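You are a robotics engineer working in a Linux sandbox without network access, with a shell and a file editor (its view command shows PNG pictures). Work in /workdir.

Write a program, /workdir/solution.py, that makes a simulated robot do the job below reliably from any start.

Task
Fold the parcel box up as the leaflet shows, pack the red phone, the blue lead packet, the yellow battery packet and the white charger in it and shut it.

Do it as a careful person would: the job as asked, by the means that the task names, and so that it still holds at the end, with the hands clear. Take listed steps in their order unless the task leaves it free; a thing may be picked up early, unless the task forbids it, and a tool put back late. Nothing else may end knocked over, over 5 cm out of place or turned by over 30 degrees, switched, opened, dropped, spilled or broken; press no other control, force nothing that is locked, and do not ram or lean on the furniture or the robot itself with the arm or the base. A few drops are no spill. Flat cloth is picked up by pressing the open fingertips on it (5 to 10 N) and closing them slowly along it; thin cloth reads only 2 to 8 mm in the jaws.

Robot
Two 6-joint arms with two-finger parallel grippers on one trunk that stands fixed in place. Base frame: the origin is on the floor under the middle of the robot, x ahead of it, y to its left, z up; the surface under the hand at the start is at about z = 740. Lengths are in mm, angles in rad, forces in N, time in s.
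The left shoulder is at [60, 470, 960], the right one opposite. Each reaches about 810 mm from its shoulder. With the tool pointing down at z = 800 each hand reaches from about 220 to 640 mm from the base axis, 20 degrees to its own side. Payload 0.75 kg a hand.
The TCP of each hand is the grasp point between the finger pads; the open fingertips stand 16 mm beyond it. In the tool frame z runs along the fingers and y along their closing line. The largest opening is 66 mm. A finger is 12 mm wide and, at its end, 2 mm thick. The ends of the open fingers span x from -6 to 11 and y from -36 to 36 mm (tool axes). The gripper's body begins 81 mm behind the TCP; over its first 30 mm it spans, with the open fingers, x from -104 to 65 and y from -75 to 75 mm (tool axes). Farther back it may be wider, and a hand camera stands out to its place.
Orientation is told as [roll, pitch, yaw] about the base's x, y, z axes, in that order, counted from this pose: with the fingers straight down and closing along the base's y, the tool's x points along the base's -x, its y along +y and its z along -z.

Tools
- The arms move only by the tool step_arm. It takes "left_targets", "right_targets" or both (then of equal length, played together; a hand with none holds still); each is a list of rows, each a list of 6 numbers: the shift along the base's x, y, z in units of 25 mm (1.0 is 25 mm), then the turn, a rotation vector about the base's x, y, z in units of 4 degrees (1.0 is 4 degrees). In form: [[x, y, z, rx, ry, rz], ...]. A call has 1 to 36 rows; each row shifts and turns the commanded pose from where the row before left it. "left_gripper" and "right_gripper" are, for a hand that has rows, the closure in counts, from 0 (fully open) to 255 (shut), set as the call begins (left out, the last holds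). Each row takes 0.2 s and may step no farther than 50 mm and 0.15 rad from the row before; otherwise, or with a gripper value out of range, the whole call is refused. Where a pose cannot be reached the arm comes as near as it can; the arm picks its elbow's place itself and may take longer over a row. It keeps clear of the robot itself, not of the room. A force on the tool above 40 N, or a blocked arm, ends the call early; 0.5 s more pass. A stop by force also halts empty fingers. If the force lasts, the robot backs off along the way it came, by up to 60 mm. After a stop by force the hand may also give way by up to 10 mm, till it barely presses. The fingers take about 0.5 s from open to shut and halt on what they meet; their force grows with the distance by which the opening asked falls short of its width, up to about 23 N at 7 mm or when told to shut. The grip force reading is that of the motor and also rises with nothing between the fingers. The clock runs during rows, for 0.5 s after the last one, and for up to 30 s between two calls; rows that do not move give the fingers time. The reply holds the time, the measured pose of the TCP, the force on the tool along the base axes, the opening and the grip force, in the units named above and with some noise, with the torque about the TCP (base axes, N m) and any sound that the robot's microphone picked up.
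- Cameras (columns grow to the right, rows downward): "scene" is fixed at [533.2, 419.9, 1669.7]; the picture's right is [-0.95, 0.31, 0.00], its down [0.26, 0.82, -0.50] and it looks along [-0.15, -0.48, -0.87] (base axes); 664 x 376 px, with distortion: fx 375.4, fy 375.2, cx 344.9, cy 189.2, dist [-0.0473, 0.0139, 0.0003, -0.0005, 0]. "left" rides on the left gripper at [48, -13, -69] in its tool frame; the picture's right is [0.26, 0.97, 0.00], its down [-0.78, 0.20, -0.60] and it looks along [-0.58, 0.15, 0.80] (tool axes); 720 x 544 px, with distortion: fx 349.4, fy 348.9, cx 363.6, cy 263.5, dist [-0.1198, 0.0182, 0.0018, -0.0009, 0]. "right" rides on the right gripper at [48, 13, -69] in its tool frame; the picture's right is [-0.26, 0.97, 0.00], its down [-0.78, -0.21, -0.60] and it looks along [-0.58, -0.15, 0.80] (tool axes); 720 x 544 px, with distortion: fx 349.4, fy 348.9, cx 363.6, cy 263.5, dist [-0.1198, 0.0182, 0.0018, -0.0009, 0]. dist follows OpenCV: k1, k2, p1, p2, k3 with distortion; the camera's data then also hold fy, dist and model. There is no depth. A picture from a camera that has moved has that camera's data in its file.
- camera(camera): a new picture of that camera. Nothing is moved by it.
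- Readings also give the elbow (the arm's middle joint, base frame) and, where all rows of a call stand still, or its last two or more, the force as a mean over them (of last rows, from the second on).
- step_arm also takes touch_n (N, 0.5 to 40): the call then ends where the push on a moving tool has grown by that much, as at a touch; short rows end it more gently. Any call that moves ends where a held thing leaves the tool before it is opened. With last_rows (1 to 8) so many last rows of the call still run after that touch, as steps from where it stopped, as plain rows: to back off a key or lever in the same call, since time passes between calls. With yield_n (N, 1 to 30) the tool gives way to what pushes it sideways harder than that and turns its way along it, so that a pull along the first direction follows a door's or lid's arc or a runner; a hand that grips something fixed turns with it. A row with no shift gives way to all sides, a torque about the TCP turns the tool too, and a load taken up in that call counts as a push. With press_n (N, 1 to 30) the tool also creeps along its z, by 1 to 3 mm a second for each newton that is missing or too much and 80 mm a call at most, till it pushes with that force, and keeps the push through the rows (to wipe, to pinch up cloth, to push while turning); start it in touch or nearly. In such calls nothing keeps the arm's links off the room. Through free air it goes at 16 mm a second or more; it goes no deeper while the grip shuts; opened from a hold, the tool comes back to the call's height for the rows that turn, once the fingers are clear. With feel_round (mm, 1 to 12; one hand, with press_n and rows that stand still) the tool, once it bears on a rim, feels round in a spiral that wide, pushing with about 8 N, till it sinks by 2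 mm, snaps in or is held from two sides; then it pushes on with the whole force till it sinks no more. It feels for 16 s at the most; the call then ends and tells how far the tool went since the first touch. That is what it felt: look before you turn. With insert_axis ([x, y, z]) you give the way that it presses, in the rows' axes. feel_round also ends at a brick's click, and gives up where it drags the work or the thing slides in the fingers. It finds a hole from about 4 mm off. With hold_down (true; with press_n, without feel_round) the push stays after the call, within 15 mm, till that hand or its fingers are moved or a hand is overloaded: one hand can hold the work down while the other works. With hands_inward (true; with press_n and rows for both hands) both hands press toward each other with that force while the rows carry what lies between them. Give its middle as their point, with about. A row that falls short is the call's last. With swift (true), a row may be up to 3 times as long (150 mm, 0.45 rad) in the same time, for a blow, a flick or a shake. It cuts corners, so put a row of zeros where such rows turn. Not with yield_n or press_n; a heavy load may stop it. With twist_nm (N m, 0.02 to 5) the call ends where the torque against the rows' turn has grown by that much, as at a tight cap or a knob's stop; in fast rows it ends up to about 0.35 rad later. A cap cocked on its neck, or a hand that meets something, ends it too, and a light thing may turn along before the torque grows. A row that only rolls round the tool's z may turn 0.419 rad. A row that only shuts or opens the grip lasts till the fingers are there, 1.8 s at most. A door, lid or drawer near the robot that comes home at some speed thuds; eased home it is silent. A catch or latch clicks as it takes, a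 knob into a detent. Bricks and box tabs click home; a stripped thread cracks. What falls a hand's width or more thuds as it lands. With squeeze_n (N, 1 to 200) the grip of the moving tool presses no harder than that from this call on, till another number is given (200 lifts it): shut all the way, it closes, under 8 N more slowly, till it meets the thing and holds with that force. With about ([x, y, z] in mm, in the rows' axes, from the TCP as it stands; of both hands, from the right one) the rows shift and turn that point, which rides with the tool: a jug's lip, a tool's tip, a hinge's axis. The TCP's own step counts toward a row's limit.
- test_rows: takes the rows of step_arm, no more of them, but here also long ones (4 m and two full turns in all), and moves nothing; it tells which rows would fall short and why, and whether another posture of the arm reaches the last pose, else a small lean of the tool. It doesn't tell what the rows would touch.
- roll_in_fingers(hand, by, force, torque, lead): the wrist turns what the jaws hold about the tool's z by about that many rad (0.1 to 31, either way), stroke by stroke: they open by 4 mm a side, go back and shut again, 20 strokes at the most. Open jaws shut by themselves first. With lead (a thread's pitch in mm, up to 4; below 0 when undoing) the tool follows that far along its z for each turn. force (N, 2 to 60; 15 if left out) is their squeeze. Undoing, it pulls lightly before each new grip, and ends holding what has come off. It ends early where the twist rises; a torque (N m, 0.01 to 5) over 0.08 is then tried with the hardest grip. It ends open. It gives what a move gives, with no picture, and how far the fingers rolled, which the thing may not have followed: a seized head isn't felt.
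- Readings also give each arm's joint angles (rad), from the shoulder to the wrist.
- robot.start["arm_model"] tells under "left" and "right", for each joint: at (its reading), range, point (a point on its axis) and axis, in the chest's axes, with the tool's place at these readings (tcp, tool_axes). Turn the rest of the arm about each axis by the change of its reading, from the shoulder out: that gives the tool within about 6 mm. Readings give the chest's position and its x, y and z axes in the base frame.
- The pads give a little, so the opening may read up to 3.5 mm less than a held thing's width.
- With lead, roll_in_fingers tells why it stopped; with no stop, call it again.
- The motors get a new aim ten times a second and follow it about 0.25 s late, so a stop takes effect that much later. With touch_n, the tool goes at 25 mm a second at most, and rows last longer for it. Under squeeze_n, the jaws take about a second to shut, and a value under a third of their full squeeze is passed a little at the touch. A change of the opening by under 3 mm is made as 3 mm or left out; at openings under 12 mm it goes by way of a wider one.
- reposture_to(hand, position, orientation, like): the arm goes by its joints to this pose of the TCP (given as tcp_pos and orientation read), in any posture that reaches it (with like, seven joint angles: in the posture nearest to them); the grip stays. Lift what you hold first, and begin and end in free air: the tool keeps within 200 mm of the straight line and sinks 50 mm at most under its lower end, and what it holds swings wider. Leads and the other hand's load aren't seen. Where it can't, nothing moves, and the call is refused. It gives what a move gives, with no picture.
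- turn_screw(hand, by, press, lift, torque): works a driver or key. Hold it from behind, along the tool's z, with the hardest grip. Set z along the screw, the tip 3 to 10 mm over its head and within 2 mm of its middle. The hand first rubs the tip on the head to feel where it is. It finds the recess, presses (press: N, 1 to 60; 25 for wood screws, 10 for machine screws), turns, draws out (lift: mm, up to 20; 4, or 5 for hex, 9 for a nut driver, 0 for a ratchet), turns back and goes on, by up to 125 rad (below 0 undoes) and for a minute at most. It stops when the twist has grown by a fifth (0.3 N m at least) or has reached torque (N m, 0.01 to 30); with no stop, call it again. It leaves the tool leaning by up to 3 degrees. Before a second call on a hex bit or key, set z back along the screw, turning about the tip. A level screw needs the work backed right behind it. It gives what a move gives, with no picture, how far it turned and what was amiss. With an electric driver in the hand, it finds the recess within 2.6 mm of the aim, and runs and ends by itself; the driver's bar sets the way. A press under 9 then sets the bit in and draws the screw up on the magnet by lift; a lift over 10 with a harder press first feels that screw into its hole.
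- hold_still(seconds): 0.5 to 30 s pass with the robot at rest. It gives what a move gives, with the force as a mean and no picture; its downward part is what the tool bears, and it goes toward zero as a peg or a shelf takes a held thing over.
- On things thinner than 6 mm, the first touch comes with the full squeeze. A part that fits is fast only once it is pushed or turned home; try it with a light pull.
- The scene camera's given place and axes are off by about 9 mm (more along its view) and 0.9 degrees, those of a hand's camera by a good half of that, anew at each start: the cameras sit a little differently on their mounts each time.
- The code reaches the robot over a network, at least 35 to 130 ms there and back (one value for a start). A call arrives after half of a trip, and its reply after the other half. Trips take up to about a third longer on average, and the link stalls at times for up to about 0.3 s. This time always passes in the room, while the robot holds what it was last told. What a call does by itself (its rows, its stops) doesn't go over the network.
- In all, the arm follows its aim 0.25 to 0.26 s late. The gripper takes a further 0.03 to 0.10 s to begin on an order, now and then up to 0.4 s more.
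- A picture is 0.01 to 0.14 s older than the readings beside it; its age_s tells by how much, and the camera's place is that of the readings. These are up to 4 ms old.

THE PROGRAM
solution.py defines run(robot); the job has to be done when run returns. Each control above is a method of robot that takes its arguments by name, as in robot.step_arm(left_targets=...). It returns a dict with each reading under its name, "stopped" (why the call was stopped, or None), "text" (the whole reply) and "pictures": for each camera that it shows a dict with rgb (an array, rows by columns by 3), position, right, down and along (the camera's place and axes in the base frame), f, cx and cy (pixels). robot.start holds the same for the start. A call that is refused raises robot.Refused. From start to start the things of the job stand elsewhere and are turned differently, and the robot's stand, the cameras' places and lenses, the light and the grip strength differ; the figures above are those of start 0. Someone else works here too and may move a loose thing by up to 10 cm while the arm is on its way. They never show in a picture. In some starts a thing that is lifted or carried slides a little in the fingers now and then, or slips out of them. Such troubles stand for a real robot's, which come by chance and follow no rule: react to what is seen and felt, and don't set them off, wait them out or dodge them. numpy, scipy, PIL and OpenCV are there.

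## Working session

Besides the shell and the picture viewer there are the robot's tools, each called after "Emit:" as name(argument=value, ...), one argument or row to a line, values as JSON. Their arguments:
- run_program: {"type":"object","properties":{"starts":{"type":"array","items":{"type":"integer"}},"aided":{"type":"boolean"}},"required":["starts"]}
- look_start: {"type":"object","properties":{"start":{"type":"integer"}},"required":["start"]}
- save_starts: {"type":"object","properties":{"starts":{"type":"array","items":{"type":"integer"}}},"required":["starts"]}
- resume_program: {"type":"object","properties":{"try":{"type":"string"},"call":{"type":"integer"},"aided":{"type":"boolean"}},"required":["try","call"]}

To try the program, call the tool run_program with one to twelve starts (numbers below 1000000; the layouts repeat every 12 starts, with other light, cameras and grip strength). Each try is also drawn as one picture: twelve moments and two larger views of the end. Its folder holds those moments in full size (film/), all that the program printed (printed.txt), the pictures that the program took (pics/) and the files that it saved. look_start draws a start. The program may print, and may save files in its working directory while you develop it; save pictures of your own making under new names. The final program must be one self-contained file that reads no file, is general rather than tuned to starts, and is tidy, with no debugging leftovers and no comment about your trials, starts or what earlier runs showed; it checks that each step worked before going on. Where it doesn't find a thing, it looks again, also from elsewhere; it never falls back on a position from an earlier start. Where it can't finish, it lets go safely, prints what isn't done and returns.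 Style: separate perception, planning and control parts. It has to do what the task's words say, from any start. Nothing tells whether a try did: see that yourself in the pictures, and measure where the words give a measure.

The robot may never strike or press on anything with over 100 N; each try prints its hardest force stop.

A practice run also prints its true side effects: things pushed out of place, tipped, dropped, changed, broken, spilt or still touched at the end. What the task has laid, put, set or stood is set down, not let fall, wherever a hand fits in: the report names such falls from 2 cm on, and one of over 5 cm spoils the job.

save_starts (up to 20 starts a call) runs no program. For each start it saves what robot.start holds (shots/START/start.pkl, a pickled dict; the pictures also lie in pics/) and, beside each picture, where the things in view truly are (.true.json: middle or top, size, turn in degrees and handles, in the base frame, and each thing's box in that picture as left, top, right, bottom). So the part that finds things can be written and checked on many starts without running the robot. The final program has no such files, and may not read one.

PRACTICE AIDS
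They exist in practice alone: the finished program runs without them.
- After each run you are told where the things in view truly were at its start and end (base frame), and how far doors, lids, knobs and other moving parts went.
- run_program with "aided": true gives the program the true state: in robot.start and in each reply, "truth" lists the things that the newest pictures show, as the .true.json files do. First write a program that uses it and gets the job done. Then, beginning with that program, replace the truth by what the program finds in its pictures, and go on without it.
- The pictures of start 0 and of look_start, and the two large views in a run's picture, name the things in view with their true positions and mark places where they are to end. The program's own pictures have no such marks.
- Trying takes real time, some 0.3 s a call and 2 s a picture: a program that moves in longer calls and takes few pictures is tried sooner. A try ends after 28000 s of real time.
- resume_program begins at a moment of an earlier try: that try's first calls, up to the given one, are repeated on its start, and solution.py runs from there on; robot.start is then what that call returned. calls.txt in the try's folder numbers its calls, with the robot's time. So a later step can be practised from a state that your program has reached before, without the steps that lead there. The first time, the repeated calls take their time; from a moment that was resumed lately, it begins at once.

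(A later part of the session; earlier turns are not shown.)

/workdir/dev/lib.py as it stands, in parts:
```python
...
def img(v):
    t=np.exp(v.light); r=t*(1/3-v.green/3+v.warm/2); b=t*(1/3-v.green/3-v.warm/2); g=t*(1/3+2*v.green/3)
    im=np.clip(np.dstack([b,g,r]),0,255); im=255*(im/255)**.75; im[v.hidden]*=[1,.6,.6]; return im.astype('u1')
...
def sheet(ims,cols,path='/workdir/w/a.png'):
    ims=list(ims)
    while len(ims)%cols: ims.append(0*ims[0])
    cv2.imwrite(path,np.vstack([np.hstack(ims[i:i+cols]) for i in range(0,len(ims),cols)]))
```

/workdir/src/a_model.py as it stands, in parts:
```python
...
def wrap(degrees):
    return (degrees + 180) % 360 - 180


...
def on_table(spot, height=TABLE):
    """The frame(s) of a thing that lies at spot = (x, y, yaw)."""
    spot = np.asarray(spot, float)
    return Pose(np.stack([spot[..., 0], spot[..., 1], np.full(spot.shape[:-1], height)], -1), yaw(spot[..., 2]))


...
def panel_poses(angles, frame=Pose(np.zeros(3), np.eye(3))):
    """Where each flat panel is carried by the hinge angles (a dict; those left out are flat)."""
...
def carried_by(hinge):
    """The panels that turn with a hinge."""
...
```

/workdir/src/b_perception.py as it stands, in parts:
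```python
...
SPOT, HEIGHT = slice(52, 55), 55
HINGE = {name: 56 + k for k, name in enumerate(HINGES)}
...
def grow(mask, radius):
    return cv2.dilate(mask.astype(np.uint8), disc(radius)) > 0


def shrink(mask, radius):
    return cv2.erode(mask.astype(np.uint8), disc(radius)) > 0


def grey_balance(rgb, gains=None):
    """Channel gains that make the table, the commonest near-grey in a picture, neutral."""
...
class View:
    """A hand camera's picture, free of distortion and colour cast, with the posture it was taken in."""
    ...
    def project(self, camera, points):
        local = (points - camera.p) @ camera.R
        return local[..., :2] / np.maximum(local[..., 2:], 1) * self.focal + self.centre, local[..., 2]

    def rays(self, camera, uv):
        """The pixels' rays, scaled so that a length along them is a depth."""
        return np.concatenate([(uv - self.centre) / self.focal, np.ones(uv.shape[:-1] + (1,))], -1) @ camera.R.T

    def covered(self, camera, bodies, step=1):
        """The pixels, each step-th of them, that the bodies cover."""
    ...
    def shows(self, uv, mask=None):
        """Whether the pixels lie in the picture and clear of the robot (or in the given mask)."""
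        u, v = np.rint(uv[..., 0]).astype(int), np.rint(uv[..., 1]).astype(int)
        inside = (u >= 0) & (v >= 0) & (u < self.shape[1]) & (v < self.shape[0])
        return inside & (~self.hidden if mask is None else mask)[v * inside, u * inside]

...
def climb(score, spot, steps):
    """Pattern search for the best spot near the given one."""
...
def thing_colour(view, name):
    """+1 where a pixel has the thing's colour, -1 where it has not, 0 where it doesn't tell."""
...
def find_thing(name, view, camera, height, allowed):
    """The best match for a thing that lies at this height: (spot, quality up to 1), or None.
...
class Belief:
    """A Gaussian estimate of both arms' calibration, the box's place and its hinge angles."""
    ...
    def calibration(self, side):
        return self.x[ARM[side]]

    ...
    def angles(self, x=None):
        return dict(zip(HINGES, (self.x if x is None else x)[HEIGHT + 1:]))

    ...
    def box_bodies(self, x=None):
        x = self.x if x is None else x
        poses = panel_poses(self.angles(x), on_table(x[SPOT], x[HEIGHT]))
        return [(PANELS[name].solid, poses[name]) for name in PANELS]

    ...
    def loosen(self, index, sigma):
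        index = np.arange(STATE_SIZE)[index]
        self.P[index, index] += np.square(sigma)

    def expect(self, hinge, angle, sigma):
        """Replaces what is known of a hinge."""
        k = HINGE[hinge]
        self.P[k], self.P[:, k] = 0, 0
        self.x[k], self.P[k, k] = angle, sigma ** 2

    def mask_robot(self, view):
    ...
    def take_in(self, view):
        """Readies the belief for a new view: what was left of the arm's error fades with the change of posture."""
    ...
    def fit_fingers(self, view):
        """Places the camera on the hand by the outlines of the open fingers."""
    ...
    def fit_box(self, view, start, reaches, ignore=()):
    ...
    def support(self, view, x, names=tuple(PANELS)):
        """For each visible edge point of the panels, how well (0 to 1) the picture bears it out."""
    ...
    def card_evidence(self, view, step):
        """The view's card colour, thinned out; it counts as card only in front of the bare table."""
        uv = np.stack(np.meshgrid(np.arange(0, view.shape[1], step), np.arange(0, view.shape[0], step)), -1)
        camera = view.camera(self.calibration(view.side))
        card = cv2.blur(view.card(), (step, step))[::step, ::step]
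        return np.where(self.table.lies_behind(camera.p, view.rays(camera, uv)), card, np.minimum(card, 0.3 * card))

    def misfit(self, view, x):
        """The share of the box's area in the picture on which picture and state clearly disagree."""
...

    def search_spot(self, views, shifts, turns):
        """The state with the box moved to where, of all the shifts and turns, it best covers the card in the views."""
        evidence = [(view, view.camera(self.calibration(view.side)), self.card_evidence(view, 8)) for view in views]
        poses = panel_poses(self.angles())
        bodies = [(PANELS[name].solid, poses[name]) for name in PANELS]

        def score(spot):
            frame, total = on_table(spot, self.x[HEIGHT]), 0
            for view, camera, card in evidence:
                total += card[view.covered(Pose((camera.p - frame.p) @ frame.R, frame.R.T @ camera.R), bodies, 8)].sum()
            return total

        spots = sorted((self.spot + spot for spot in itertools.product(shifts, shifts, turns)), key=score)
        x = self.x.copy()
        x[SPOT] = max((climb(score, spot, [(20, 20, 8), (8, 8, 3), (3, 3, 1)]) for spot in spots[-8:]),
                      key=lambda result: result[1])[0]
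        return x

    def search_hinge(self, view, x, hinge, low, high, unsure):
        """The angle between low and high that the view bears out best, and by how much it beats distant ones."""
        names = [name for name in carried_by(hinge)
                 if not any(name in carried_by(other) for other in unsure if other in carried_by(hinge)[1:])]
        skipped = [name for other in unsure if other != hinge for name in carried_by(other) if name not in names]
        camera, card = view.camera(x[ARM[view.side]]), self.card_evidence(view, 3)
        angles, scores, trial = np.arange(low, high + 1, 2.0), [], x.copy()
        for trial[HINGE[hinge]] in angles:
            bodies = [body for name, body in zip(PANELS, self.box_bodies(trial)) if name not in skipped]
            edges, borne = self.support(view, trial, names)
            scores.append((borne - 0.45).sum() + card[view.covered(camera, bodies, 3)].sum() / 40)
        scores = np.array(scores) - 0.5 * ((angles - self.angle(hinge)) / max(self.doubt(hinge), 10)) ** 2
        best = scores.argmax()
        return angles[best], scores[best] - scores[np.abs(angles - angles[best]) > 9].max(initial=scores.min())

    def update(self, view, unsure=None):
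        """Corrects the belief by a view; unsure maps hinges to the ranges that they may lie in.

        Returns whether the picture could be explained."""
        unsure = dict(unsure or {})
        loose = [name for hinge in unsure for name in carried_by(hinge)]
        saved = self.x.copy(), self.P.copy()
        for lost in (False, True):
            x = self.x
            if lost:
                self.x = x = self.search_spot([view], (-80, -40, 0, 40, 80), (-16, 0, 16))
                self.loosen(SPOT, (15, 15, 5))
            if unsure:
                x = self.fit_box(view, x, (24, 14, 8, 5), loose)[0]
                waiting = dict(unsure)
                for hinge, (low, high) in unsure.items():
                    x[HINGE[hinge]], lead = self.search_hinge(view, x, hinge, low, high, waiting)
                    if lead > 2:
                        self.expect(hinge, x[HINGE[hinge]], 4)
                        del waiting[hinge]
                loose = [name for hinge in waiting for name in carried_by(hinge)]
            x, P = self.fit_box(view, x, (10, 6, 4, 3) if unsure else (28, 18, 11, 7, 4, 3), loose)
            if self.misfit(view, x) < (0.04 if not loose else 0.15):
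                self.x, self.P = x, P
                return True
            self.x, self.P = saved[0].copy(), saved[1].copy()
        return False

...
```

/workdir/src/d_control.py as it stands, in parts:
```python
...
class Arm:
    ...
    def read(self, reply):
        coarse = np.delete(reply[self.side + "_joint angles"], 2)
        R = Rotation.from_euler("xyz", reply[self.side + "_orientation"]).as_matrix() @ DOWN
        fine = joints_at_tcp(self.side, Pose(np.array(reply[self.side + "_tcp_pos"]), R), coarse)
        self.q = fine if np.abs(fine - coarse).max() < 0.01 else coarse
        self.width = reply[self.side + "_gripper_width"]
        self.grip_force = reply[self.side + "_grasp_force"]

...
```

View /workdir/runs/049_start7/film.png

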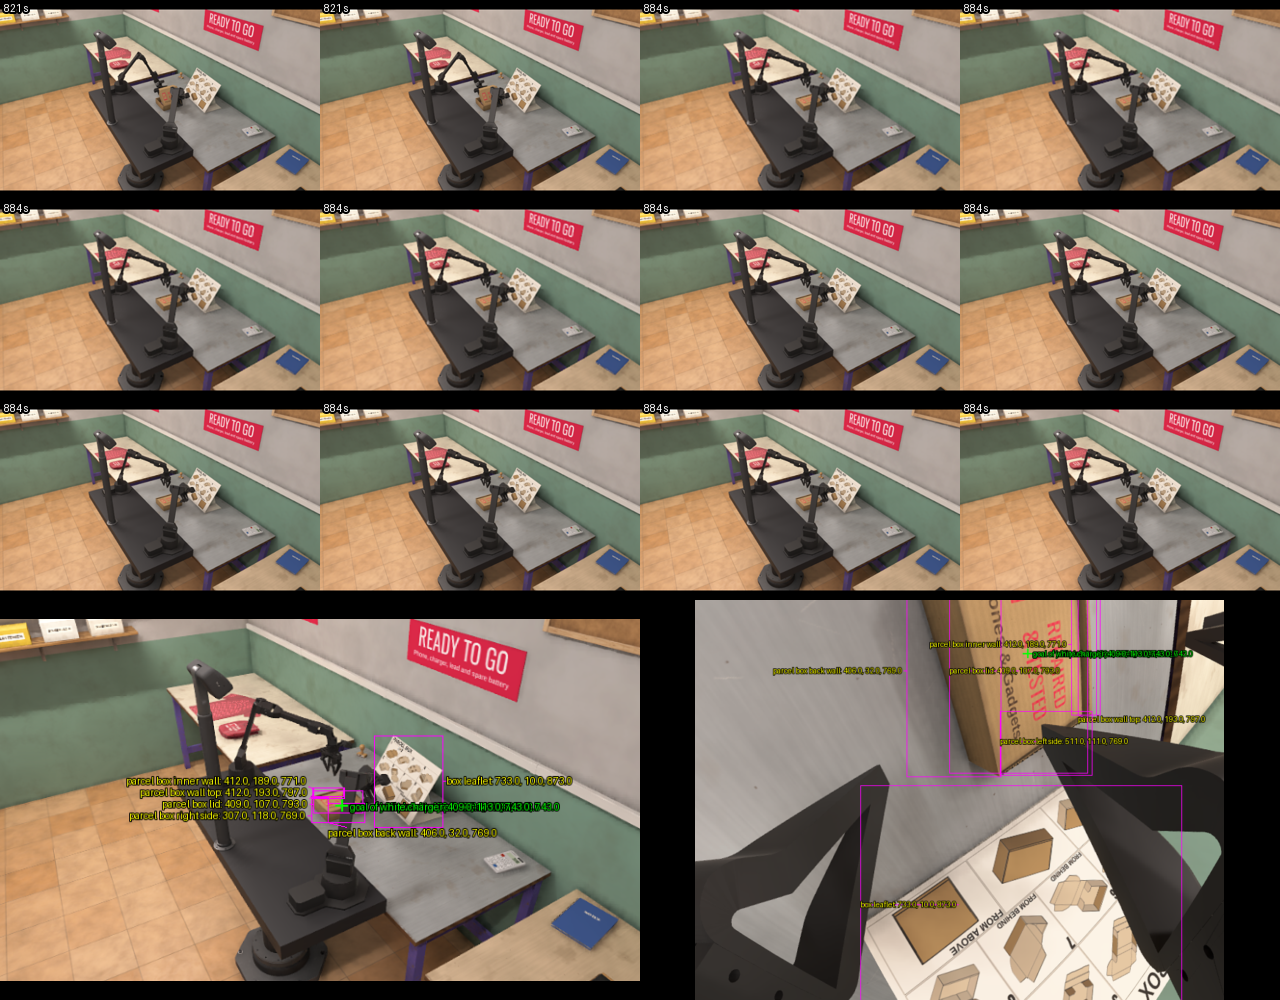

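```bash
cd /workdir; cat >> dev/lib.py <<'EOF'
def views_of(run,s,name='survey.pkl'):
    D=pickle.load(open(f'/workdir/runs/{run}_start{s}/{name}','rb')); G={}; V=[]
    for e in D:
        G[e['c']]=grey_balance(e['pic']['rgb'],G.get(e['c'])); V.append(View(e['c'],e['pic'],e['q'],e['width'],G[e['c']]))
    return D,V
def truth0(s):
    import json
    T={}
    for f in glob.glob(f'/workdir/shots/{s}/pics/*.true.json'):
        for t in json.load(open(f))['things']: T[t['name']]=t
    return T
EOF
cat > w/p2.py <<'EOF'
exec(open('/workdir/dev/lib.py').read())
ims=[]
for s in map(int,sys.argv[1:]):
    D,V=views_of('051',s)
    ims+=[cv2.resize(img(v),None,fx=.35,fy=.35,interpolation=cv2.INTER_AREA)[::-1,::-1] for v in V]+[np.zeros((225,287,3),'u1')]
    print(ims[0].shape,[t['name'] for t in D[-1]['truth'] or [] if 'parcel' not in t['name']])
sheet(ims,5)
EOF
python3 w/p2.py 4 0; free -m; nproc
```

```text
(225, 287, 3) ['red phone', 'blue lead packet', 'yellow battery packet', 'white charger']
(225, 287, 3) ['red phone', 'blue lead packet', 'yellow battery packet', 'white charger', 'box leaflet']
               total        used        free      shared  buff/cache   available
Mem:            3984         412        3496          13         298        3572
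Swap:              0           0           0
2
```

View /workdir/w/a.png

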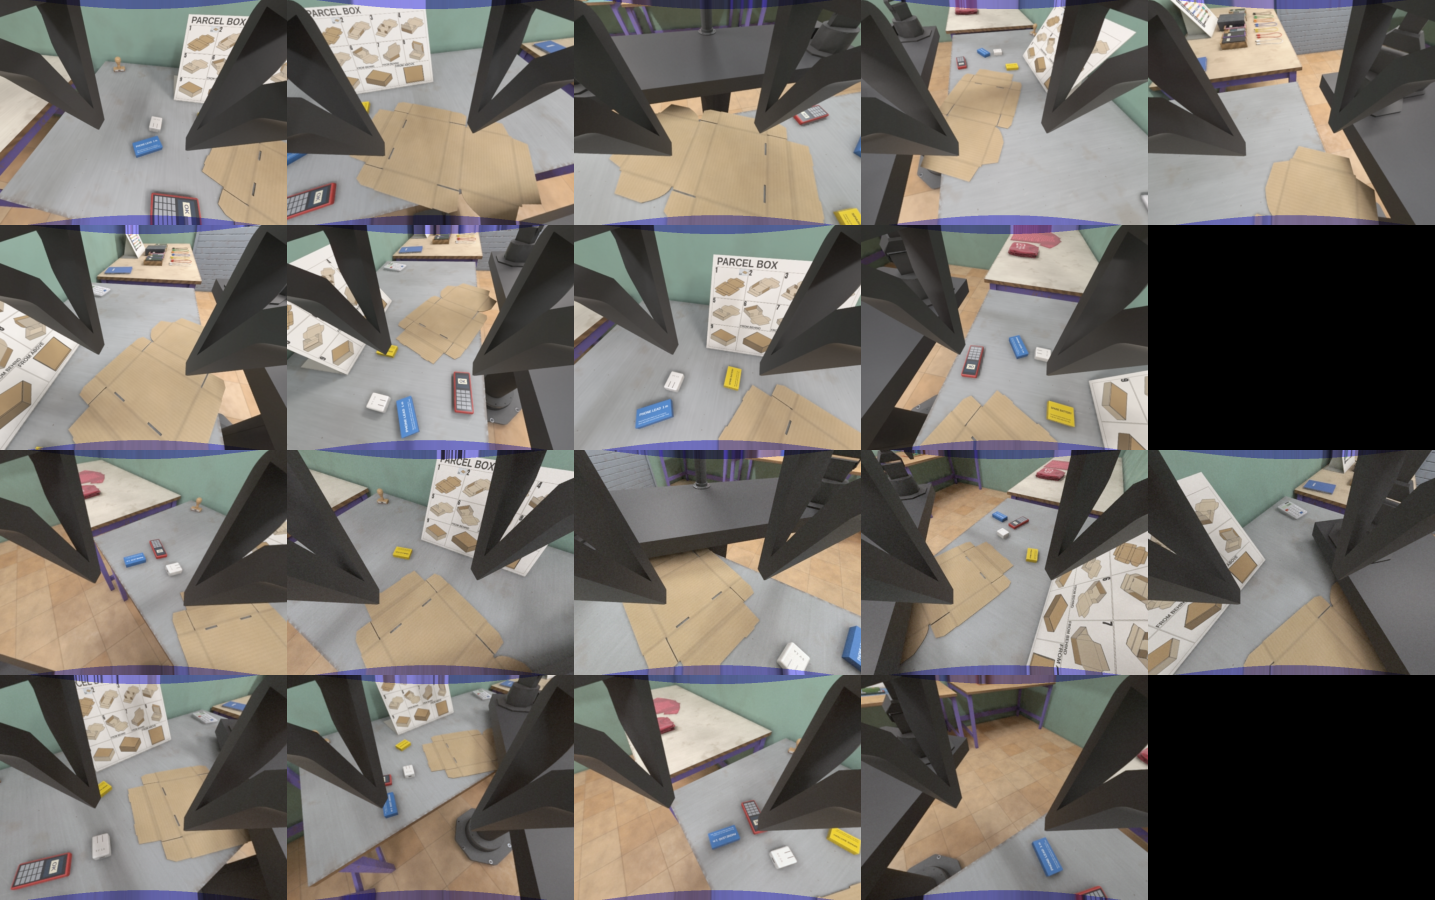

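```bash
cd /workdir; python3 - <<'EOF'
s=open('src/b_perception.py').read()
a=s.index('    def search_spot(self'); b=s.index('    def search_hinge(')
s=s[:a]+'''    def search_spots(self, views, shifts, turns, count):
        """The distinct spots, of all the shifts and turns, at which the box best covers the card in the views."""
        evidence = [(view, view.camera(self.calibration(view.side)), self.card_evidence(view, 8)) for view in views]
        poses = panel_poses(self.angles())
        bodies = [(PANELS[name].solid, poses[name]) for name in PANELS]

        def score(spot):
            frame, total = on_table(spot, self.x[HEIGHT]), 0
            for view, camera, card in evidence:
                total += card[view.covered(Pose((camera.p - frame.p) @ frame.R, frame.R.T @ camera.R), bodies, 8)].sum()
            return total

        def distinct(spots, shift, angle):
            kept = []
            for spot in spots:
                if all(np.hypot(*(spot - other)[:2]) > shift or abs(wrap(spot[2] - other[2])) > angle for other in kept):
                    kept.append(spot)
            return kept

        spots = sorted((self.spot + spot for spot in itertools.product(shifts, shifts, turns)), key=score, reverse=True)
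        peaks = [climb(score, spot, [(20, 20, 8), (8, 8, 3), (3, 3, 1)])
                 for spot in distinct(spots[:150], 70, 25)[:3 * count]]
        return distinct([spot for spot, _ in sorted(peaks, key=lambda peak: -peak[1])], 30, 15)[:count]

'''+s[b:]
a=s.index('    def update(self')
s=s[:a]+'''    def update(self, view, unsure=None, search=True):
        """Corrects the belief by a view; unsure maps hinges to the ranges that they may lie in.

        Returns how many edge points bear the result out, none where the picture could not be explained."""
        unsure = dict(unsure or {})
        saved = self.x.copy(), self.P.copy()
        for lost in (False, True)[:1 + search]:
            loose = [name for hinge in unsure for name in carried_by(hinge)]
            if lost:
                self.x[SPOT] = self.search_spots([view], (-80, -40, 0, 40, 80), (-16, 0, 16), 1)[0]
                self.loosen(SPOT, (15, 15, 5))
            x = self.x
            if unsure:
                x = self.fit_box(view, x, (24, 14, 8, 5), loose)[0]
                waiting = dict(unsure)
                for hinge, (low, high) in unsure.items():
                    x[HINGE[hinge]], lead = self.search_hinge(view, x, hinge, low, high, waiting)
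                    if lead > 2:
                        self.expect(hinge, x[HINGE[hinge]], 4)
                        del waiting[hinge]
                loose = [name for hinge in waiting for name in carried_by(hinge)]
            x, P = self.fit_box(view, x, (10, 6, 4, 3) if unsure else (28, 18, 11, 7, 4, 3), loose)
            edges, borne = self.support(view, x, [name for name in PANELS if name not in loose])
            outline = borne[edges.on_table]
            if self.misfit(view, x) < (0.15 if loose else 0.04) and outline.sum() + 2 > 0.7 * len(outline):
                self.x, self.P = x, P
                return borne.sum()
            self.x, self.P = saved[0].copy(), saved[1].copy()
        return 0

    def find_blank(self, views):
        """Looks for the flat blank anywhere before the robot; returns how many edge points bear it out."""
        self.x[SPOT] = 420, -60, 180
        for view in views:
            self.mask_robot(view)
        prior, results = (self.x.copy(), self.P.copy()), []

        def go_through(x, P, count):
            self.x, self.P, self.postures, total = x.copy(), P.copy(), {}, 0
            shown = [len(self.support(view, x)[1]) for view in views]
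            for k in np.argsort(shown)[::-1][:count]:
                if shown[k] > 15:
                    self.take_in(views[k])
                    total += self.update(views[k])
            return total, self.x, self.P

        richest = sorted(views, key=lambda view: (view.card() > 0).sum())[-4:]
        for spot in self.search_spots(richest, range(-180, 181, 60), range(-180, 180, 20), 3):
            prior[0][SPOT] = spot
            results.append(go_through(*prior, 4))
        x = max(results, key=lambda result: result[0])[1]
        return go_through(x, prior[1] * 0.5, len(views))[0]
'''
open('src/b_perception.py','w').write(s)
EOF
cat > w/p3.py <<'EOF'
exec(open('/workdir/dev/lib.py').read())
ims=[]
for s in map(int,sys.argv[1:]):
    D,V=views_of('051',s); b=Belief(); t0=time.time()
    for v in V[:2]: b.fit_fingers(v)
    n=b.find_blank(V); T=truth0(s); tr=T['parcel box']
    print(s,'n %.0f'%n,b.spot-[*tr['centre'][:2],0]-[0,0,tr['yaw']%360],b.x[HEIGHT].round(1),'t %.1f'%(time.time()-t0),[ '%d/%d'%(x[1][x[0].on_table].sum(),x[0].on_table.sum()) for x in (b.support(v,b.x) for v in V)],flush=True)
    pickle.dump((b.x,b.P),open(f'w/belief{s}.pkl','wb'))
EOF
(python3 w/p3.py 0 1 2 3 4 5 > w/o1.txt 2>&1 &  python3 w/p3.py 6 7 8 9 10 11 > w/o2.txt 2>&1; wait); cat w/o1.txt w/o2.txt
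```

```text
0 n 20 [-59.5 391.7 200.1] 740.0 t 16.2 ['3/96', '19/24', '16/56', '0/123', '0/0', '1/7', '16/69', '4/69', '21/129']
1 n 879 [-1.9  3.2  1.1] 738.6 t 13.1 ['23/24', '120/137', '95/101', '158/165', '63/64', '134/138', '182/187', '44/47', '36/39']
2 n 682 [ 6.  -3.  -0.1] 737.4 t 8.7 ['26/29', '73/79', '113/130', '131/137', '43/46', '89/97', '111/116', '34/39', '48/60']
3 n 843 [2.7 3.3 1. ] 738.9 t 18.5 ['22/24', '107/124', '102/105', '152/156', '79/82', '159/171', '182/185', '29/30', '0/0']
4 n 759 [ 6.4 -0.1 -0.3] 738.2 t 15.1 ['23/25', '106/142', '82/114', '150/161', '46/61', '95/112', '138/173', '54/56', '48/51']
5 n 737 [-1.9 -3.7 -0.5] 742.1 t 6.4 ['32/35', '102/114', '66/97', '98/131', '91/97', '121/129', '151/164', '25/26', '26/31']
6 n 698 [ 2.  -0.8 -0.8] 738.7 t 10.4 ['32/33', '81/91', '73/95', '124/132', '86/110', '142/151', '140/157', '5/6', '3/7']
7 n 868 [6.  8.  0.6] 738.9 t 8.9 ['17/19', '120/132', '102/110', '147/152', '78/80', '120/125', '176/186', '39/43', '50/56']
8 n 774 [ 5.8 -0.7  0.4] 738.7 t 11.2 ['19/21', '109/117', '72/75', '122/132', '99/113', '147/153', '162/175', '29/32', '0/0']
9 n 912 [7.1 2.5 0.2] 738.6 t 10.0 ['41/42', '139/146', '82/84', '167/173', '78/80', '119/122', '183/188', '53/55', '44/46']
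10 n 824 [ 0.9 -2.4 -0.2] 738.4 t 17.9 ['23/25', '110/127', '89/93', '156/160', '71/73', '153/162', '181/184', '34/35', '0/0']
11 n 861 [-1.3  1.   0. ] 739.1 t 16.0 ['23/26', '139/150', '88/91', '159/169', '85/89', '138/152', '178/188', '30/33', '6/8']
```

```bash
cd /workdir; cat > w/p4.py <<'EOF'
exec(open('/workdir/dev/lib.py').read())
for s in range(1,12):
    D,V=views_of('051',s); b=Belief(); b.x,b.P=pickle.load(open(f'w/belief{s}.pkl','rb'))
    for side in SIDES:
        C=[];F=[];Tb=[]
        for v in V:
            if v.side!=side: continue
            b.mask_robot(v); cam=v.camera(b.calibration(side)); m=v.covered(cam,b.box_bodies())
            k=shrink(m,6)&~v.hidden; C.append(np.c_[v.warm[k],v.green[k],v.light[k]])
            uv=np.stack(np.meshgrid(np.arange(820),np.arange(644)),-1); r=v.rays(cam,uv); p=cam.p+r*((740-cam.p[2])/np.minimum(r[...,2:],-1e-3))
            k=~grow(m,8)&~v.hidden&(v.warm>.1)&(p[...,0]<240)&(np.abs(p[...,1])<600); F.append(np.c_[v.warm[k],v.green[k],v.light[k]])
        C=np.vstack(C);F=np.vstack(F); np.set_printoptions(precision=3)
        print(s,side[0],'card',*np.percentile(C[:,:2],[3,50,97],axis=0).T,'floor',*np.percentile(F[:,:2],[3,50,97],axis=0).T, 'ratio',np.percentile(C[:,1]/C[:,0],[3,50,97]),np.percentile(F[:,1]/F[:,0],[3,50,97]))
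EOF
python3 w/p4.py
```

```text
1 l card [0.143 0.151 0.159] [0.007 0.01  0.013] floor [0.102 0.145 0.195] [-0.007 -0.002  0.007] ratio [0.047 0.065 0.084] [-0.049 -0.014  0.06 ]
1 r card [0.142 0.151 0.161] [0.007 0.011 0.016] floor [0.106 0.173 0.24 ] [-0.015 -0.     0.012] ratio [0.046 0.075 0.104] [-0.097 -0.003  0.077]
2 l card [0.134 0.149 0.164] [0.005 0.01  0.013] floor [0.102 0.136 0.187] [-0.018 -0.     0.014] ratio [0.036 0.064 0.088] [-0.158 -0.002  0.125]
2 r card [0.138 0.147 0.175] [0.005 0.01  0.014] floor [0.107 0.148 0.197] [-0.015 -0.001  0.015] ratio [0.032 0.069 0.095] [-0.071 -0.008  0.128]
3 l card [0.143 0.155 0.171] [0.003 0.01  0.014] floor [0.105 0.144 0.203] [-0.041 -0.001  0.013] ratio [0.021 0.063 0.091] [-0.329 -0.008  0.097]
3 r card [0.142 0.152 0.163] [0.007 0.012 0.016] floor [0.111 0.163 0.195] [-0.015 -0.001  0.004] ratio [0.045 0.078 0.102] [-0.104 -0.004  0.023]
4 l card [0.14  0.153 0.164] [0.007 0.01  0.012] floor [0.102 0.165 0.2  ] [-0.008 -0.001  0.005] ratio [0.046 0.066 0.082] [-0.054 -0.007  0.044]
4 r card [0.142 0.152 0.164] [0.007 0.012 0.015] floor [0.13  0.167 0.2  ] [-0.006 -0.001  0.004] ratio [0.043 0.077 0.1  ] [-0.04  -0.008  0.024]
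5 l card [0.141 0.153 0.168] [0.005 0.01  0.013] floor [0.103 0.139 0.186] [-0.008 -0.     0.009] ratio [0.028 0.068 0.083] [-0.071 -0.003  0.078]
5 r card [0.141 0.15  0.166] [0.006 0.012 0.015] floor [0.107 0.176 0.262] [-0.019  0.003  0.03 ] ratio [0.04  0.078 0.1  ] [-0.108  0.018  0.204]
6 l card [0.133 0.146 0.164] [0.006 0.008 0.011] floor [0.102 0.138 0.182] [-0.008 -0.003  0.004] ratio [0.039 0.054 0.069] [-0.059 -0.018  0.029]
6 r card [0.125 0.142 0.158] [0.006 0.009 0.014] floor [0.108 0.157 0.191] [-0.007 -0.     0.01 ] ratio [0.041 0.064 0.111] [-0.051 -0.002  0.091]
7 l card [0.138 0.148 0.159] [0.006 0.009 0.012] floor [0.102 0.141 0.2  ] [-0.026 -0.001  0.012] ratio [0.042 0.061 0.078] [-0.24  -0.009  0.097]
7 r card [0.138 0.147 0.163] [0.006 0.01  0.015] floor [0.106 0.147 0.201] [-0.019 -0.002  0.011] ratio [0.041 0.069 0.101] [-0.148 -0.012  0.075]
8 l card [0.145 0.156 0.17 ] [0.002 0.007 0.012] floor [0.104 0.148 0.217] [-0.027 -0.003  0.01 ] ratio [0.012 0.048 0.078] [-0.211 -0.015  0.077]
8 r card [0.143 0.153 0.165] [0.003 0.01  0.015] floor [0.108 0.156 0.203] [-0.016 -0.003  0.007] ratio [0.022 0.064 0.099] [-0.112 -0.02   0.053]
9 l card [0.146 0.158 0.173] [0.001 0.007 0.012] floor [0.106 0.162 0.205] [-0.03  -0.003  0.012] ratio [0.009 0.046 0.079] [-0.23  -0.015  0.094]
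9 r card [0.147 0.157 0.169] [0.005 0.01  0.014] floor [0.12  0.168 0.208] [-0.013 -0.005  0.005] ratio [0.028 0.062 0.089] [-0.085 -0.028  0.032]
10 l card [0.138 0.15  0.159] [0.008 0.01  0.013] floor [0.103 0.132 0.187] [-0.016 -0.     0.006] ratio [0.054 0.069 0.088] [-0.139 -0.002  0.047]
10 r card [0.138 0.148 0.159] [0.007 0.012 0.017] floor [0.104 0.157 0.192] [-0.01  -0.     0.014] ratio [0.049 0.078 0.11 ] [-0.073 -0.     0.116]
11 l card [0.135 0.148 0.165] [0.006 0.008 0.011] floor [0.103 0.15  0.186] [-0.007 -0.003  0.01 ] ratio [0.041 0.056 0.071] [-0.06  -0.018  0.087]
11 r card [0.133 0.144 0.157] [0.006 0.01  0.014] floor [0.122 0.157 0.189] [-0.006 -0.002  0.005] ratio [0.044 0.068 0.094] [-0.038 -0.013  0.034]
```

```bash
cd /workdir; python3 - <<'EOF'
s=open('src/b_perception.py').read()
s=s.replace('''        """The view's card colour, thinned out; it counts as card only in front of the bare table."""
        uv = np.stack(np.meshgrid(np.arange(0, view.shape[1], step), np.arange(0, view.shape[0], step)), -1)
        camera = view.camera(self.calibration(view.side))
        card = cv2.blur(view.card(), (step, step))[::step, ::step]
''','''        """The view's card colour, thinned out. The floor's colour is much the same, only a little less yellow."""
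        card = cv2.blur(view.card(), (step, step))[::step, ::step]
        if self.table.bare is None:
            yellow = cv2.blur(view.green, (15, 15))[::step, ::step]
            return np.minimum(card, card * np.clip((yellow - 0.002) / 0.004, 0, 1) + (card < 0))
        uv = np.stack(np.meshgrid(np.arange(0, view.shape[1], step), np.arange(0, view.shape[0], step)), -1)
        camera = view.camera(self.calibration(view.side))
''')
s=s.replace('''                total += card[view.covered(Pose((camera.p - frame.p) @ frame.R, frame.R.T @ camera.R), bodies, 8)].sum()
''','''                mask = view.covered(Pose((camera.p - frame.p) @ frame.R, frame.R.T @ camera.R), bodies, 8)
                total += card[mask].sum() - 0.7 * np.maximum(card[grow(mask, 4) & ~mask], 0).sum()
''')
open('src/b_perception.py','w').write(s)
EOF
(python3 w/p3.py 0 1 2 3 4 5 > w/o1.txt 2>&1 &  python3 w/p3.py 6 7 8 9 10 11 > w/o2.txt 2>&1; wait); cat w/o1.txt w/o2.txt
```

```text
0 n 544 [-2.6  3.2  0. ] 741.7 t 10.3 ['27/28', '90/92', '68/74', '107/108', '41/42', '99/103', '106/107', '9/13', '0/0']
1 n 879 [-1.9  3.2  1.1] 738.6 t 14.6 ['23/24', '120/137', '95/101', '158/165', '63/64', '134/138', '182/187', '44/47', '36/39']
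2 n 682 [ 6.  -3.  -0.1] 737.4 t 10.0 ['26/29', '73/79', '113/130', '131/137', '43/46', '88/96', '111/116', '34/39', '48/60']
3 n 843 [2.6 3.3 1. ] 738.9 t 19.2 ['22/24', '107/124', '102/105', '152/156', '79/82', '159/171', '182/185', '29/30', '0/0']
4 n 759 [ 6.4 -0.1 -0.3] 738.2 t 13.4 ['23/25', '106/142', '82/114', '150/161', '46/61', '95/112', '138/173', '54/56', '48/51']
5 n 737 [ 0.9 -1.8 -0.6] 739.7 t 10.9 ['33/35', '96/111', '77/102', '104/131', '92/99', '123/130', '152/176', '25/26', '26/31']
6 n 698 [ 2.  -0.8 -0.8] 738.7 t 9.8 ['32/33', '81/91', '73/95', '124/132', '86/110', '142/151', '140/157', '5/6', '3/7']
7 n 868 [6.2 8.  0.6] 738.8 t 15.1 ['17/19', '120/132', '102/110', '147/152', '78/80', '120/125', '176/186', '39/43', '50/56']
8 n 774 [ 5.8 -0.7  0.4] 738.7 t 9.7 ['19/21', '109/117', '72/75', '122/132', '99/113', '147/153', '162/175', '29/32', '0/0']
9 n 912 [7.1 2.5 0.2] 738.6 t 11.3 ['41/42', '139/146', '82/84', '167/173', '78/80', '119/122', '183/188', '53/55', '44/46']
10 n 824 [ 0.8 -2.3 -0.2] 738.4 t 19.2 ['23/25', '110/127', '89/93', '156/160', '71/73', '153/162', '181/184', '34/35', '0/0']
11 n 861 [-1.3  1.   0. ] 739.1 t 11.6 ['23/26', '139/150', '88/91', '159/169', '85/89', '138/152', '178/188', '30/33', '6/8']
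```

```bash
cd /workdir; cat > w/p5.py <<'EOF'
exec(open('/workdir/dev/lib.py').read())
ims=[]
for s in map(int,sys.argv[1:]):
    D,V=views_of('051',s); b=Belief(); b.x,b.P=pickle.load(open(f'w/belief{s}.pkl','rb')); T=truth0(s)
    for e in D:
        for t in e['truth'] or []: T.setdefault(t['name'],t)
    for v in V: b.mask_robot(v)
    cams=[v.camera(b.calibration(v.side)) for v in V]; t0=time.time(); off=b.spot[:2]-T['parcel box']['centre'][:2]
    for name in THINGS:
        tr=T[name]; o=[]
        for v,c in zip(V,cams):
            r=find_thing(name,v,c,b.x[HEIGHT],lambda p:200<p[0]<750 and abs(p[1])<650)
            if r and r[1]>.3:
                d=r[0][:2]-tr['centre'][:2]-off; o.append('%.0f,%.0f,%.0f|%.2f'%(*d,wrap(2*(r[0][2]-tr['yaw']))/2,r[1]))
            else: o.append('-')
        print(s,name[:5],' '.join(o))
    print('t',time.time()-t0)
EOF
(python3 w/p5.py 0 1 2 3 4 5 > w/o1.txt 2>&1 &  python3 w/p5.py 6 7 8 9 10 11 > w/o2.txt 2>&1; wait); cat w/o1.txt w/o2.txt
```

```text
0 blue  -0,2,2|0.93 - -3,3,0|0.84 -2,3,0|0.89 - - -1,2,0|0.63 -2,0,0|0.97 -3,-2,0|0.97
0 red p - - - - - 1,-3,0|0.86 - - 38,-18,-90|0.43
0 yello - 1,1,2|0.81 - -2,1,-0|0.80 - 3,-4,0|0.30 1,-0,4|0.73 1,-2,-0|0.75 -
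0 white 7,0,13|0.43 -96,-593,8|0.46 3,2,4|0.49 -4,31,9|0.50 -230,-407,-6|0.75 -215,-392,85|0.75 6,-539,-88|0.59 -1,-1,-1|0.60 -35,203,-62|0.65
t 0.8943963050842285
1 blue  -4,1,1|0.98 - -4,-1,1|0.80 -4,4,11|0.81 - - -4,-2,-0|0.72 -5,-0,1|0.82 -5,-1,1|0.91
1 red p -1,0,2|0.92 - - - - - -1,-2,0|0.82 - -4,1,0|0.79
1 yello -3,0,-2|0.83 - -2,1,-0|0.73 -2,8,8|0.67 - - -1,1,0|0.89 -4,-0,-2|0.90 -4,2,2|0.83
1 white -2,4,0|0.53 -203,-95,50|0.63 -254,-299,42|0.60 -265,-636,54|0.33 -255,-846,50|0.51 -235,-809,-12|0.79 -3,-2,0|0.68 -5,4,8|0.54 -138,-71,-46|0.51
t 1.1619632244110107
2 blue  2,1,0|0.99 - 2,-2,0|0.79 1,5,-1|0.86 - - 2,0,-2|0.59 1,0,0|0.96 1,-1,-2|0.93
2 red p - 0,2,1|0.63 - - - - -1,-0,-2|0.81 - -0,2,1|0.44
2 yello 2,-2,0|0.64 - - 3,4,-14|0.61 - - 0,-1,0|0.83 1,-2,2|0.81 -
2 white 4,-5,2|0.57 -60,-2,32|0.54 -10,19,82|0.44 -124,80,-88|0.59 219,-484,-58|0.54 255,-103,-30|0.53 -146,-624,90|0.63 -0,-0,-1|0.71 -1,1,2|0.67
t 0.8928754329681396
3 blue  -5,-1,1|0.99 -4,2,1|0.75 -4,-3,1|0.73 -4,1,1|0.85 - - -5,-2,1|0.95 - -5,-1,1|0.95
3 red p -6,-7,6|0.48 -5,-2,2|0.70 - - - - - - -3,-3,0|0.87
3 yello -3,-0,0|0.70 - -4,-1,2|0.81 -4,-1,8|0.68 - - -4,-2,2|0.84 -3,-0,0|0.87 -4,-0,0|0.92
3 white -4,1,-16|0.51 -153,-137,34|0.32 -237,-227,-56|0.53 -236,-72,-16|0.66 - - -8,-0,-4|0.67 -6,4,0|0.69 -245,-82,9|0.57
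t 1.0532891750335693
4 blue  3,0,-0|0.97 - 0,-2,-1|0.74 2,-0,1|0.83 - - 3,0,-0|0.98 2,1,-0|0.97 1,1,1|0.93
4 red p 0,-0,-0|0.57 -1,4,1|0.79 - - - - 2,-1,-1|0.88 - 0,-1,1|0.76
4 yello - - 1,-2,0|0.81 1,3,0|0.68 - - 3,-2,-0|0.39 2,-1,0|0.90 1,-1,0|0.89
4 white 15,-1,-2|0.52 -175,-41,-88|0.56 - -266,-717,89|0.42 - - 4,-1,-2|0.66 1,-1,-4|0.64 -258,-187,-86|0.47
t 0.9567081928253174
5 blue  - - 8,-10,-1|0.84 10,-30,-4|0.72 - - 1,1,-1|0.92 - 1,1,1|0.60
5 red p - 1,0,-1|0.59 - - - - 0,-1,-2|0.63 - 4,-1,-0|0.85
5 yello 4,-2,-1|0.89 - 3,-7,-1|0.80 5,-16,0|0.64 - 3,-1,-3|0.31 3,-3,-2|0.84 2,-0,-1|0.68 3,-3,0|0.78
5 white 3,1,-3|0.67 -154,-688,83|0.79 4,19,73|0.45 -149,-703,73|0.63 - -106,-839,9|0.71 -110,-835,-47|0.76 1,-1,-7|0.44 -117,-284,7|0.67
t 1.3508577346801758
/workdir/src/b_perception.py:295: RuntimeWarning: invalid value encountered in divide
  quality = total / mask.sum() * (0.7 + 0.3 * uncut) - (coarse[beside] > 0).mean()
/workdir/src/b_perception.py:295: RuntimeWarning: Mean of empty slice.
  quality = total / mask.sum() * (0.7 + 0.3 * uncut) - (coarse[beside] > 0).mean()
numpy/_core/_methods.py:144: RuntimeWarning: invalid value encountered in scalar divide
  ret = ret.dtype.type(ret / rcount)
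6 blue  2,1,0|0.55 - 4,-4,-1|0.84 4,4,2|0.88 - - 5,-1,-1|0.97 - -0,-2,0|0.94
6 red p 1,3,-4|0.53 5,-2,-0|0.74 - - - - - - -0,-2,-1|0.85
6 yello 2,-2,-2|0.85 - 3,-4,2|0.84 6,-0,2|0.67 - 4,-2,0|0.33 5,-2,2|0.80 2,-2,-0|0.92 2,-3,-2|0.90
6 white -90,-153,-72|0.62 - - -159,-167,-84|0.37 261,-592,-8|0.83 255,-214,-74|0.41 6,-2,-1|0.79 0,4,0|0.67 1,6,-4|0.48
t 1.0363335609436035
7 blue  -3,-0,2|0.95 - -5,-2,0|0.89 -3,8,6|0.87 - - -3,1,0|0.96 -4,1,0|0.48 -5,-0,0|0.94
7 red p -6,-3,3|0.60 - - - - - -3,0,0|0.76 - -
7 yello -5,2,-1|0.80 - - -3,5,-5|0.62 - - -4,2,0|0.88 -4,1,0|0.83 -5,1,-1|0.56
7 white -6,-1,2|0.47 -52,-464,-54|0.48 -35,128,-53|0.44 191,-58,13|0.45 -43,-469,-67|0.75 -12,-732,-44|0.57 -7,-5,-0|0.66 - -8,1,-3|0.52
t 1.2525935173034668
8 blue  -1,1,0|0.97 - -2,-5,0|0.91 0,0,-1|0.86 - 17,-156,-26|0.35 1,-1,0|0.97 -1,1,0|0.97 -2,-0,0|0.94
8 red p 1,-0,0|0.59 - - -1,1,8|0.55 - -1,-0,0|0.47 1,-2,-2|0.74 -2,-2,2|0.51 -1,-3,2|0.71
8 yello 0,0,-2|0.72 - -4,-2,1|0.83 -1,5,2|0.69 - 1,-0,0|0.82 4,-2,-7|0.33 -0,0,2|0.91 -2,-2,-1|0.65
8 white -4,0,2|0.36 - 2,-234,78|0.40 225,-91,12|0.63 - 456,-656,12|0.45 -15,76,-62|0.59 - 3,382,22|0.55
t 1.2520959377288818
9 blue  -2,1,0|0.96 -4,-2,-7|0.32 -4,-2,0|0.85 -2,4,6|0.85 - - -3,-0,0|0.98 -3,1,0|0.97 -4,0,3|0.92
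9 red p -8,-8,13|0.38 -1,-1,4|0.76 - - - - -0,-1,0|0.82 - -5,-2,0|0.83
9 yello -2,1,2|0.62 - -2,-1,-2|0.77 -1,9,10|0.68 - - -2,2,4|0.87 -0,1,-0|0.87 -2,2,2|0.72
9 white -3,-1,4|0.76 -80,12,52|0.50 - - -177,-470,-6|0.53 -158,-725,64|0.59 -1,-2,0|0.72 -1,1,4|0.72 -75,21,24|0.59
t 0.9585781097412109
10 blue  1,0,0|0.97 0,2,0|0.79 -0,-1,-1|0.92 0,-1,3|0.86 - - 2,-1,0|0.96 0,0,-1|0.62 -1,-1,0|0.95
10 red p -2,-0,2|0.82 -1,2,2|0.75 - - - - 1,-1,2|0.74 - -1,-1,0|0.92
10 yello -1,-1,1|0.83 - -0,1,1|0.76 0,3,6|0.65 - - 0,-0,2|0.83 -1,-2,-0|0.91 -1,-2,-0|0.89
10 white 0,-0,-2|0.73 - 48,-119,-60|0.54 155,-122,-88|0.55 -61,-442,66|0.43 - 142,-78,-64|0.64 - 129,-88,-42|0.60
t 1.0268609523773193
11 blue  1,1,-0|0.94 - - -0,5,1|0.88 - - 1,2,-0|0.74 1,-1,-0|0.97 0,-1,1|0.96
11 red p -0,-0,1|0.89 - - 1,3,-6|0.44 - - 1,-1,0|0.80 0,-8,10|0.44 -0,-1,0|0.83
11 yello - - -1,-0,2|0.76 -0,4,0|0.77 - 0,1,0|0.76 -0,-1,4|0.78 0,1,0|0.87 1,-1,1|0.55
11 white 5,7,-15|0.39 -114,-141,-69|0.46 - -264,-767,-70|0.66 - -268,-319,-49|0.37 -246,-817,-40|0.76 128,-457,-83|0.50 -
t 0.9376997947692871
```

```bash
cd /workdir; cat > w/p6.py <<'EOF'
exec(open('/workdir/dev/lib.py').read())
ims=[]; name=sys.argv[1]; name=[n for n in THINGS if name in n][0]
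for s in map(int,sys.argv[2:]):
    D,V=views_of('051',s); b=Belief(); b.x,b.P=pickle.load(open(f'w/belief{s}.pkl','rb')); T=truth0(s)
    for e in D:
        for t in e['truth'] or []: T.setdefault(t['name'],t)
    off=b.spot[:2]-T['parcel box']['centre'][:2]; k=0
    for v in V:
        b.mask_robot(v); c=v.camera(b.calibration(v.side)); uv,d=v.project(c,np.array(T[name]['centre'])+[*off,0])
        if d>50 and v.shows(uv) and k<3:
            k+=1; ev=thing_colour(v,name); cr=lambda a:cv2.resize(cv2.getRectSubPix(a,(120,120),tuple(uv)),None,fx=1.3,fy=1.3)
            ims+=[cr(img(v)),cr(np.dstack([(ev*100+128).astype('u1')]*3))]; cv2.putText(ims[-1],str(s),(2,12),0,.4,(0,255,255))
sheet(ims,10)
EOF
python3 w/p6.py white 0 1 2 3 4 5 6 7 8 9 10 11
```

```text
(no output)
```

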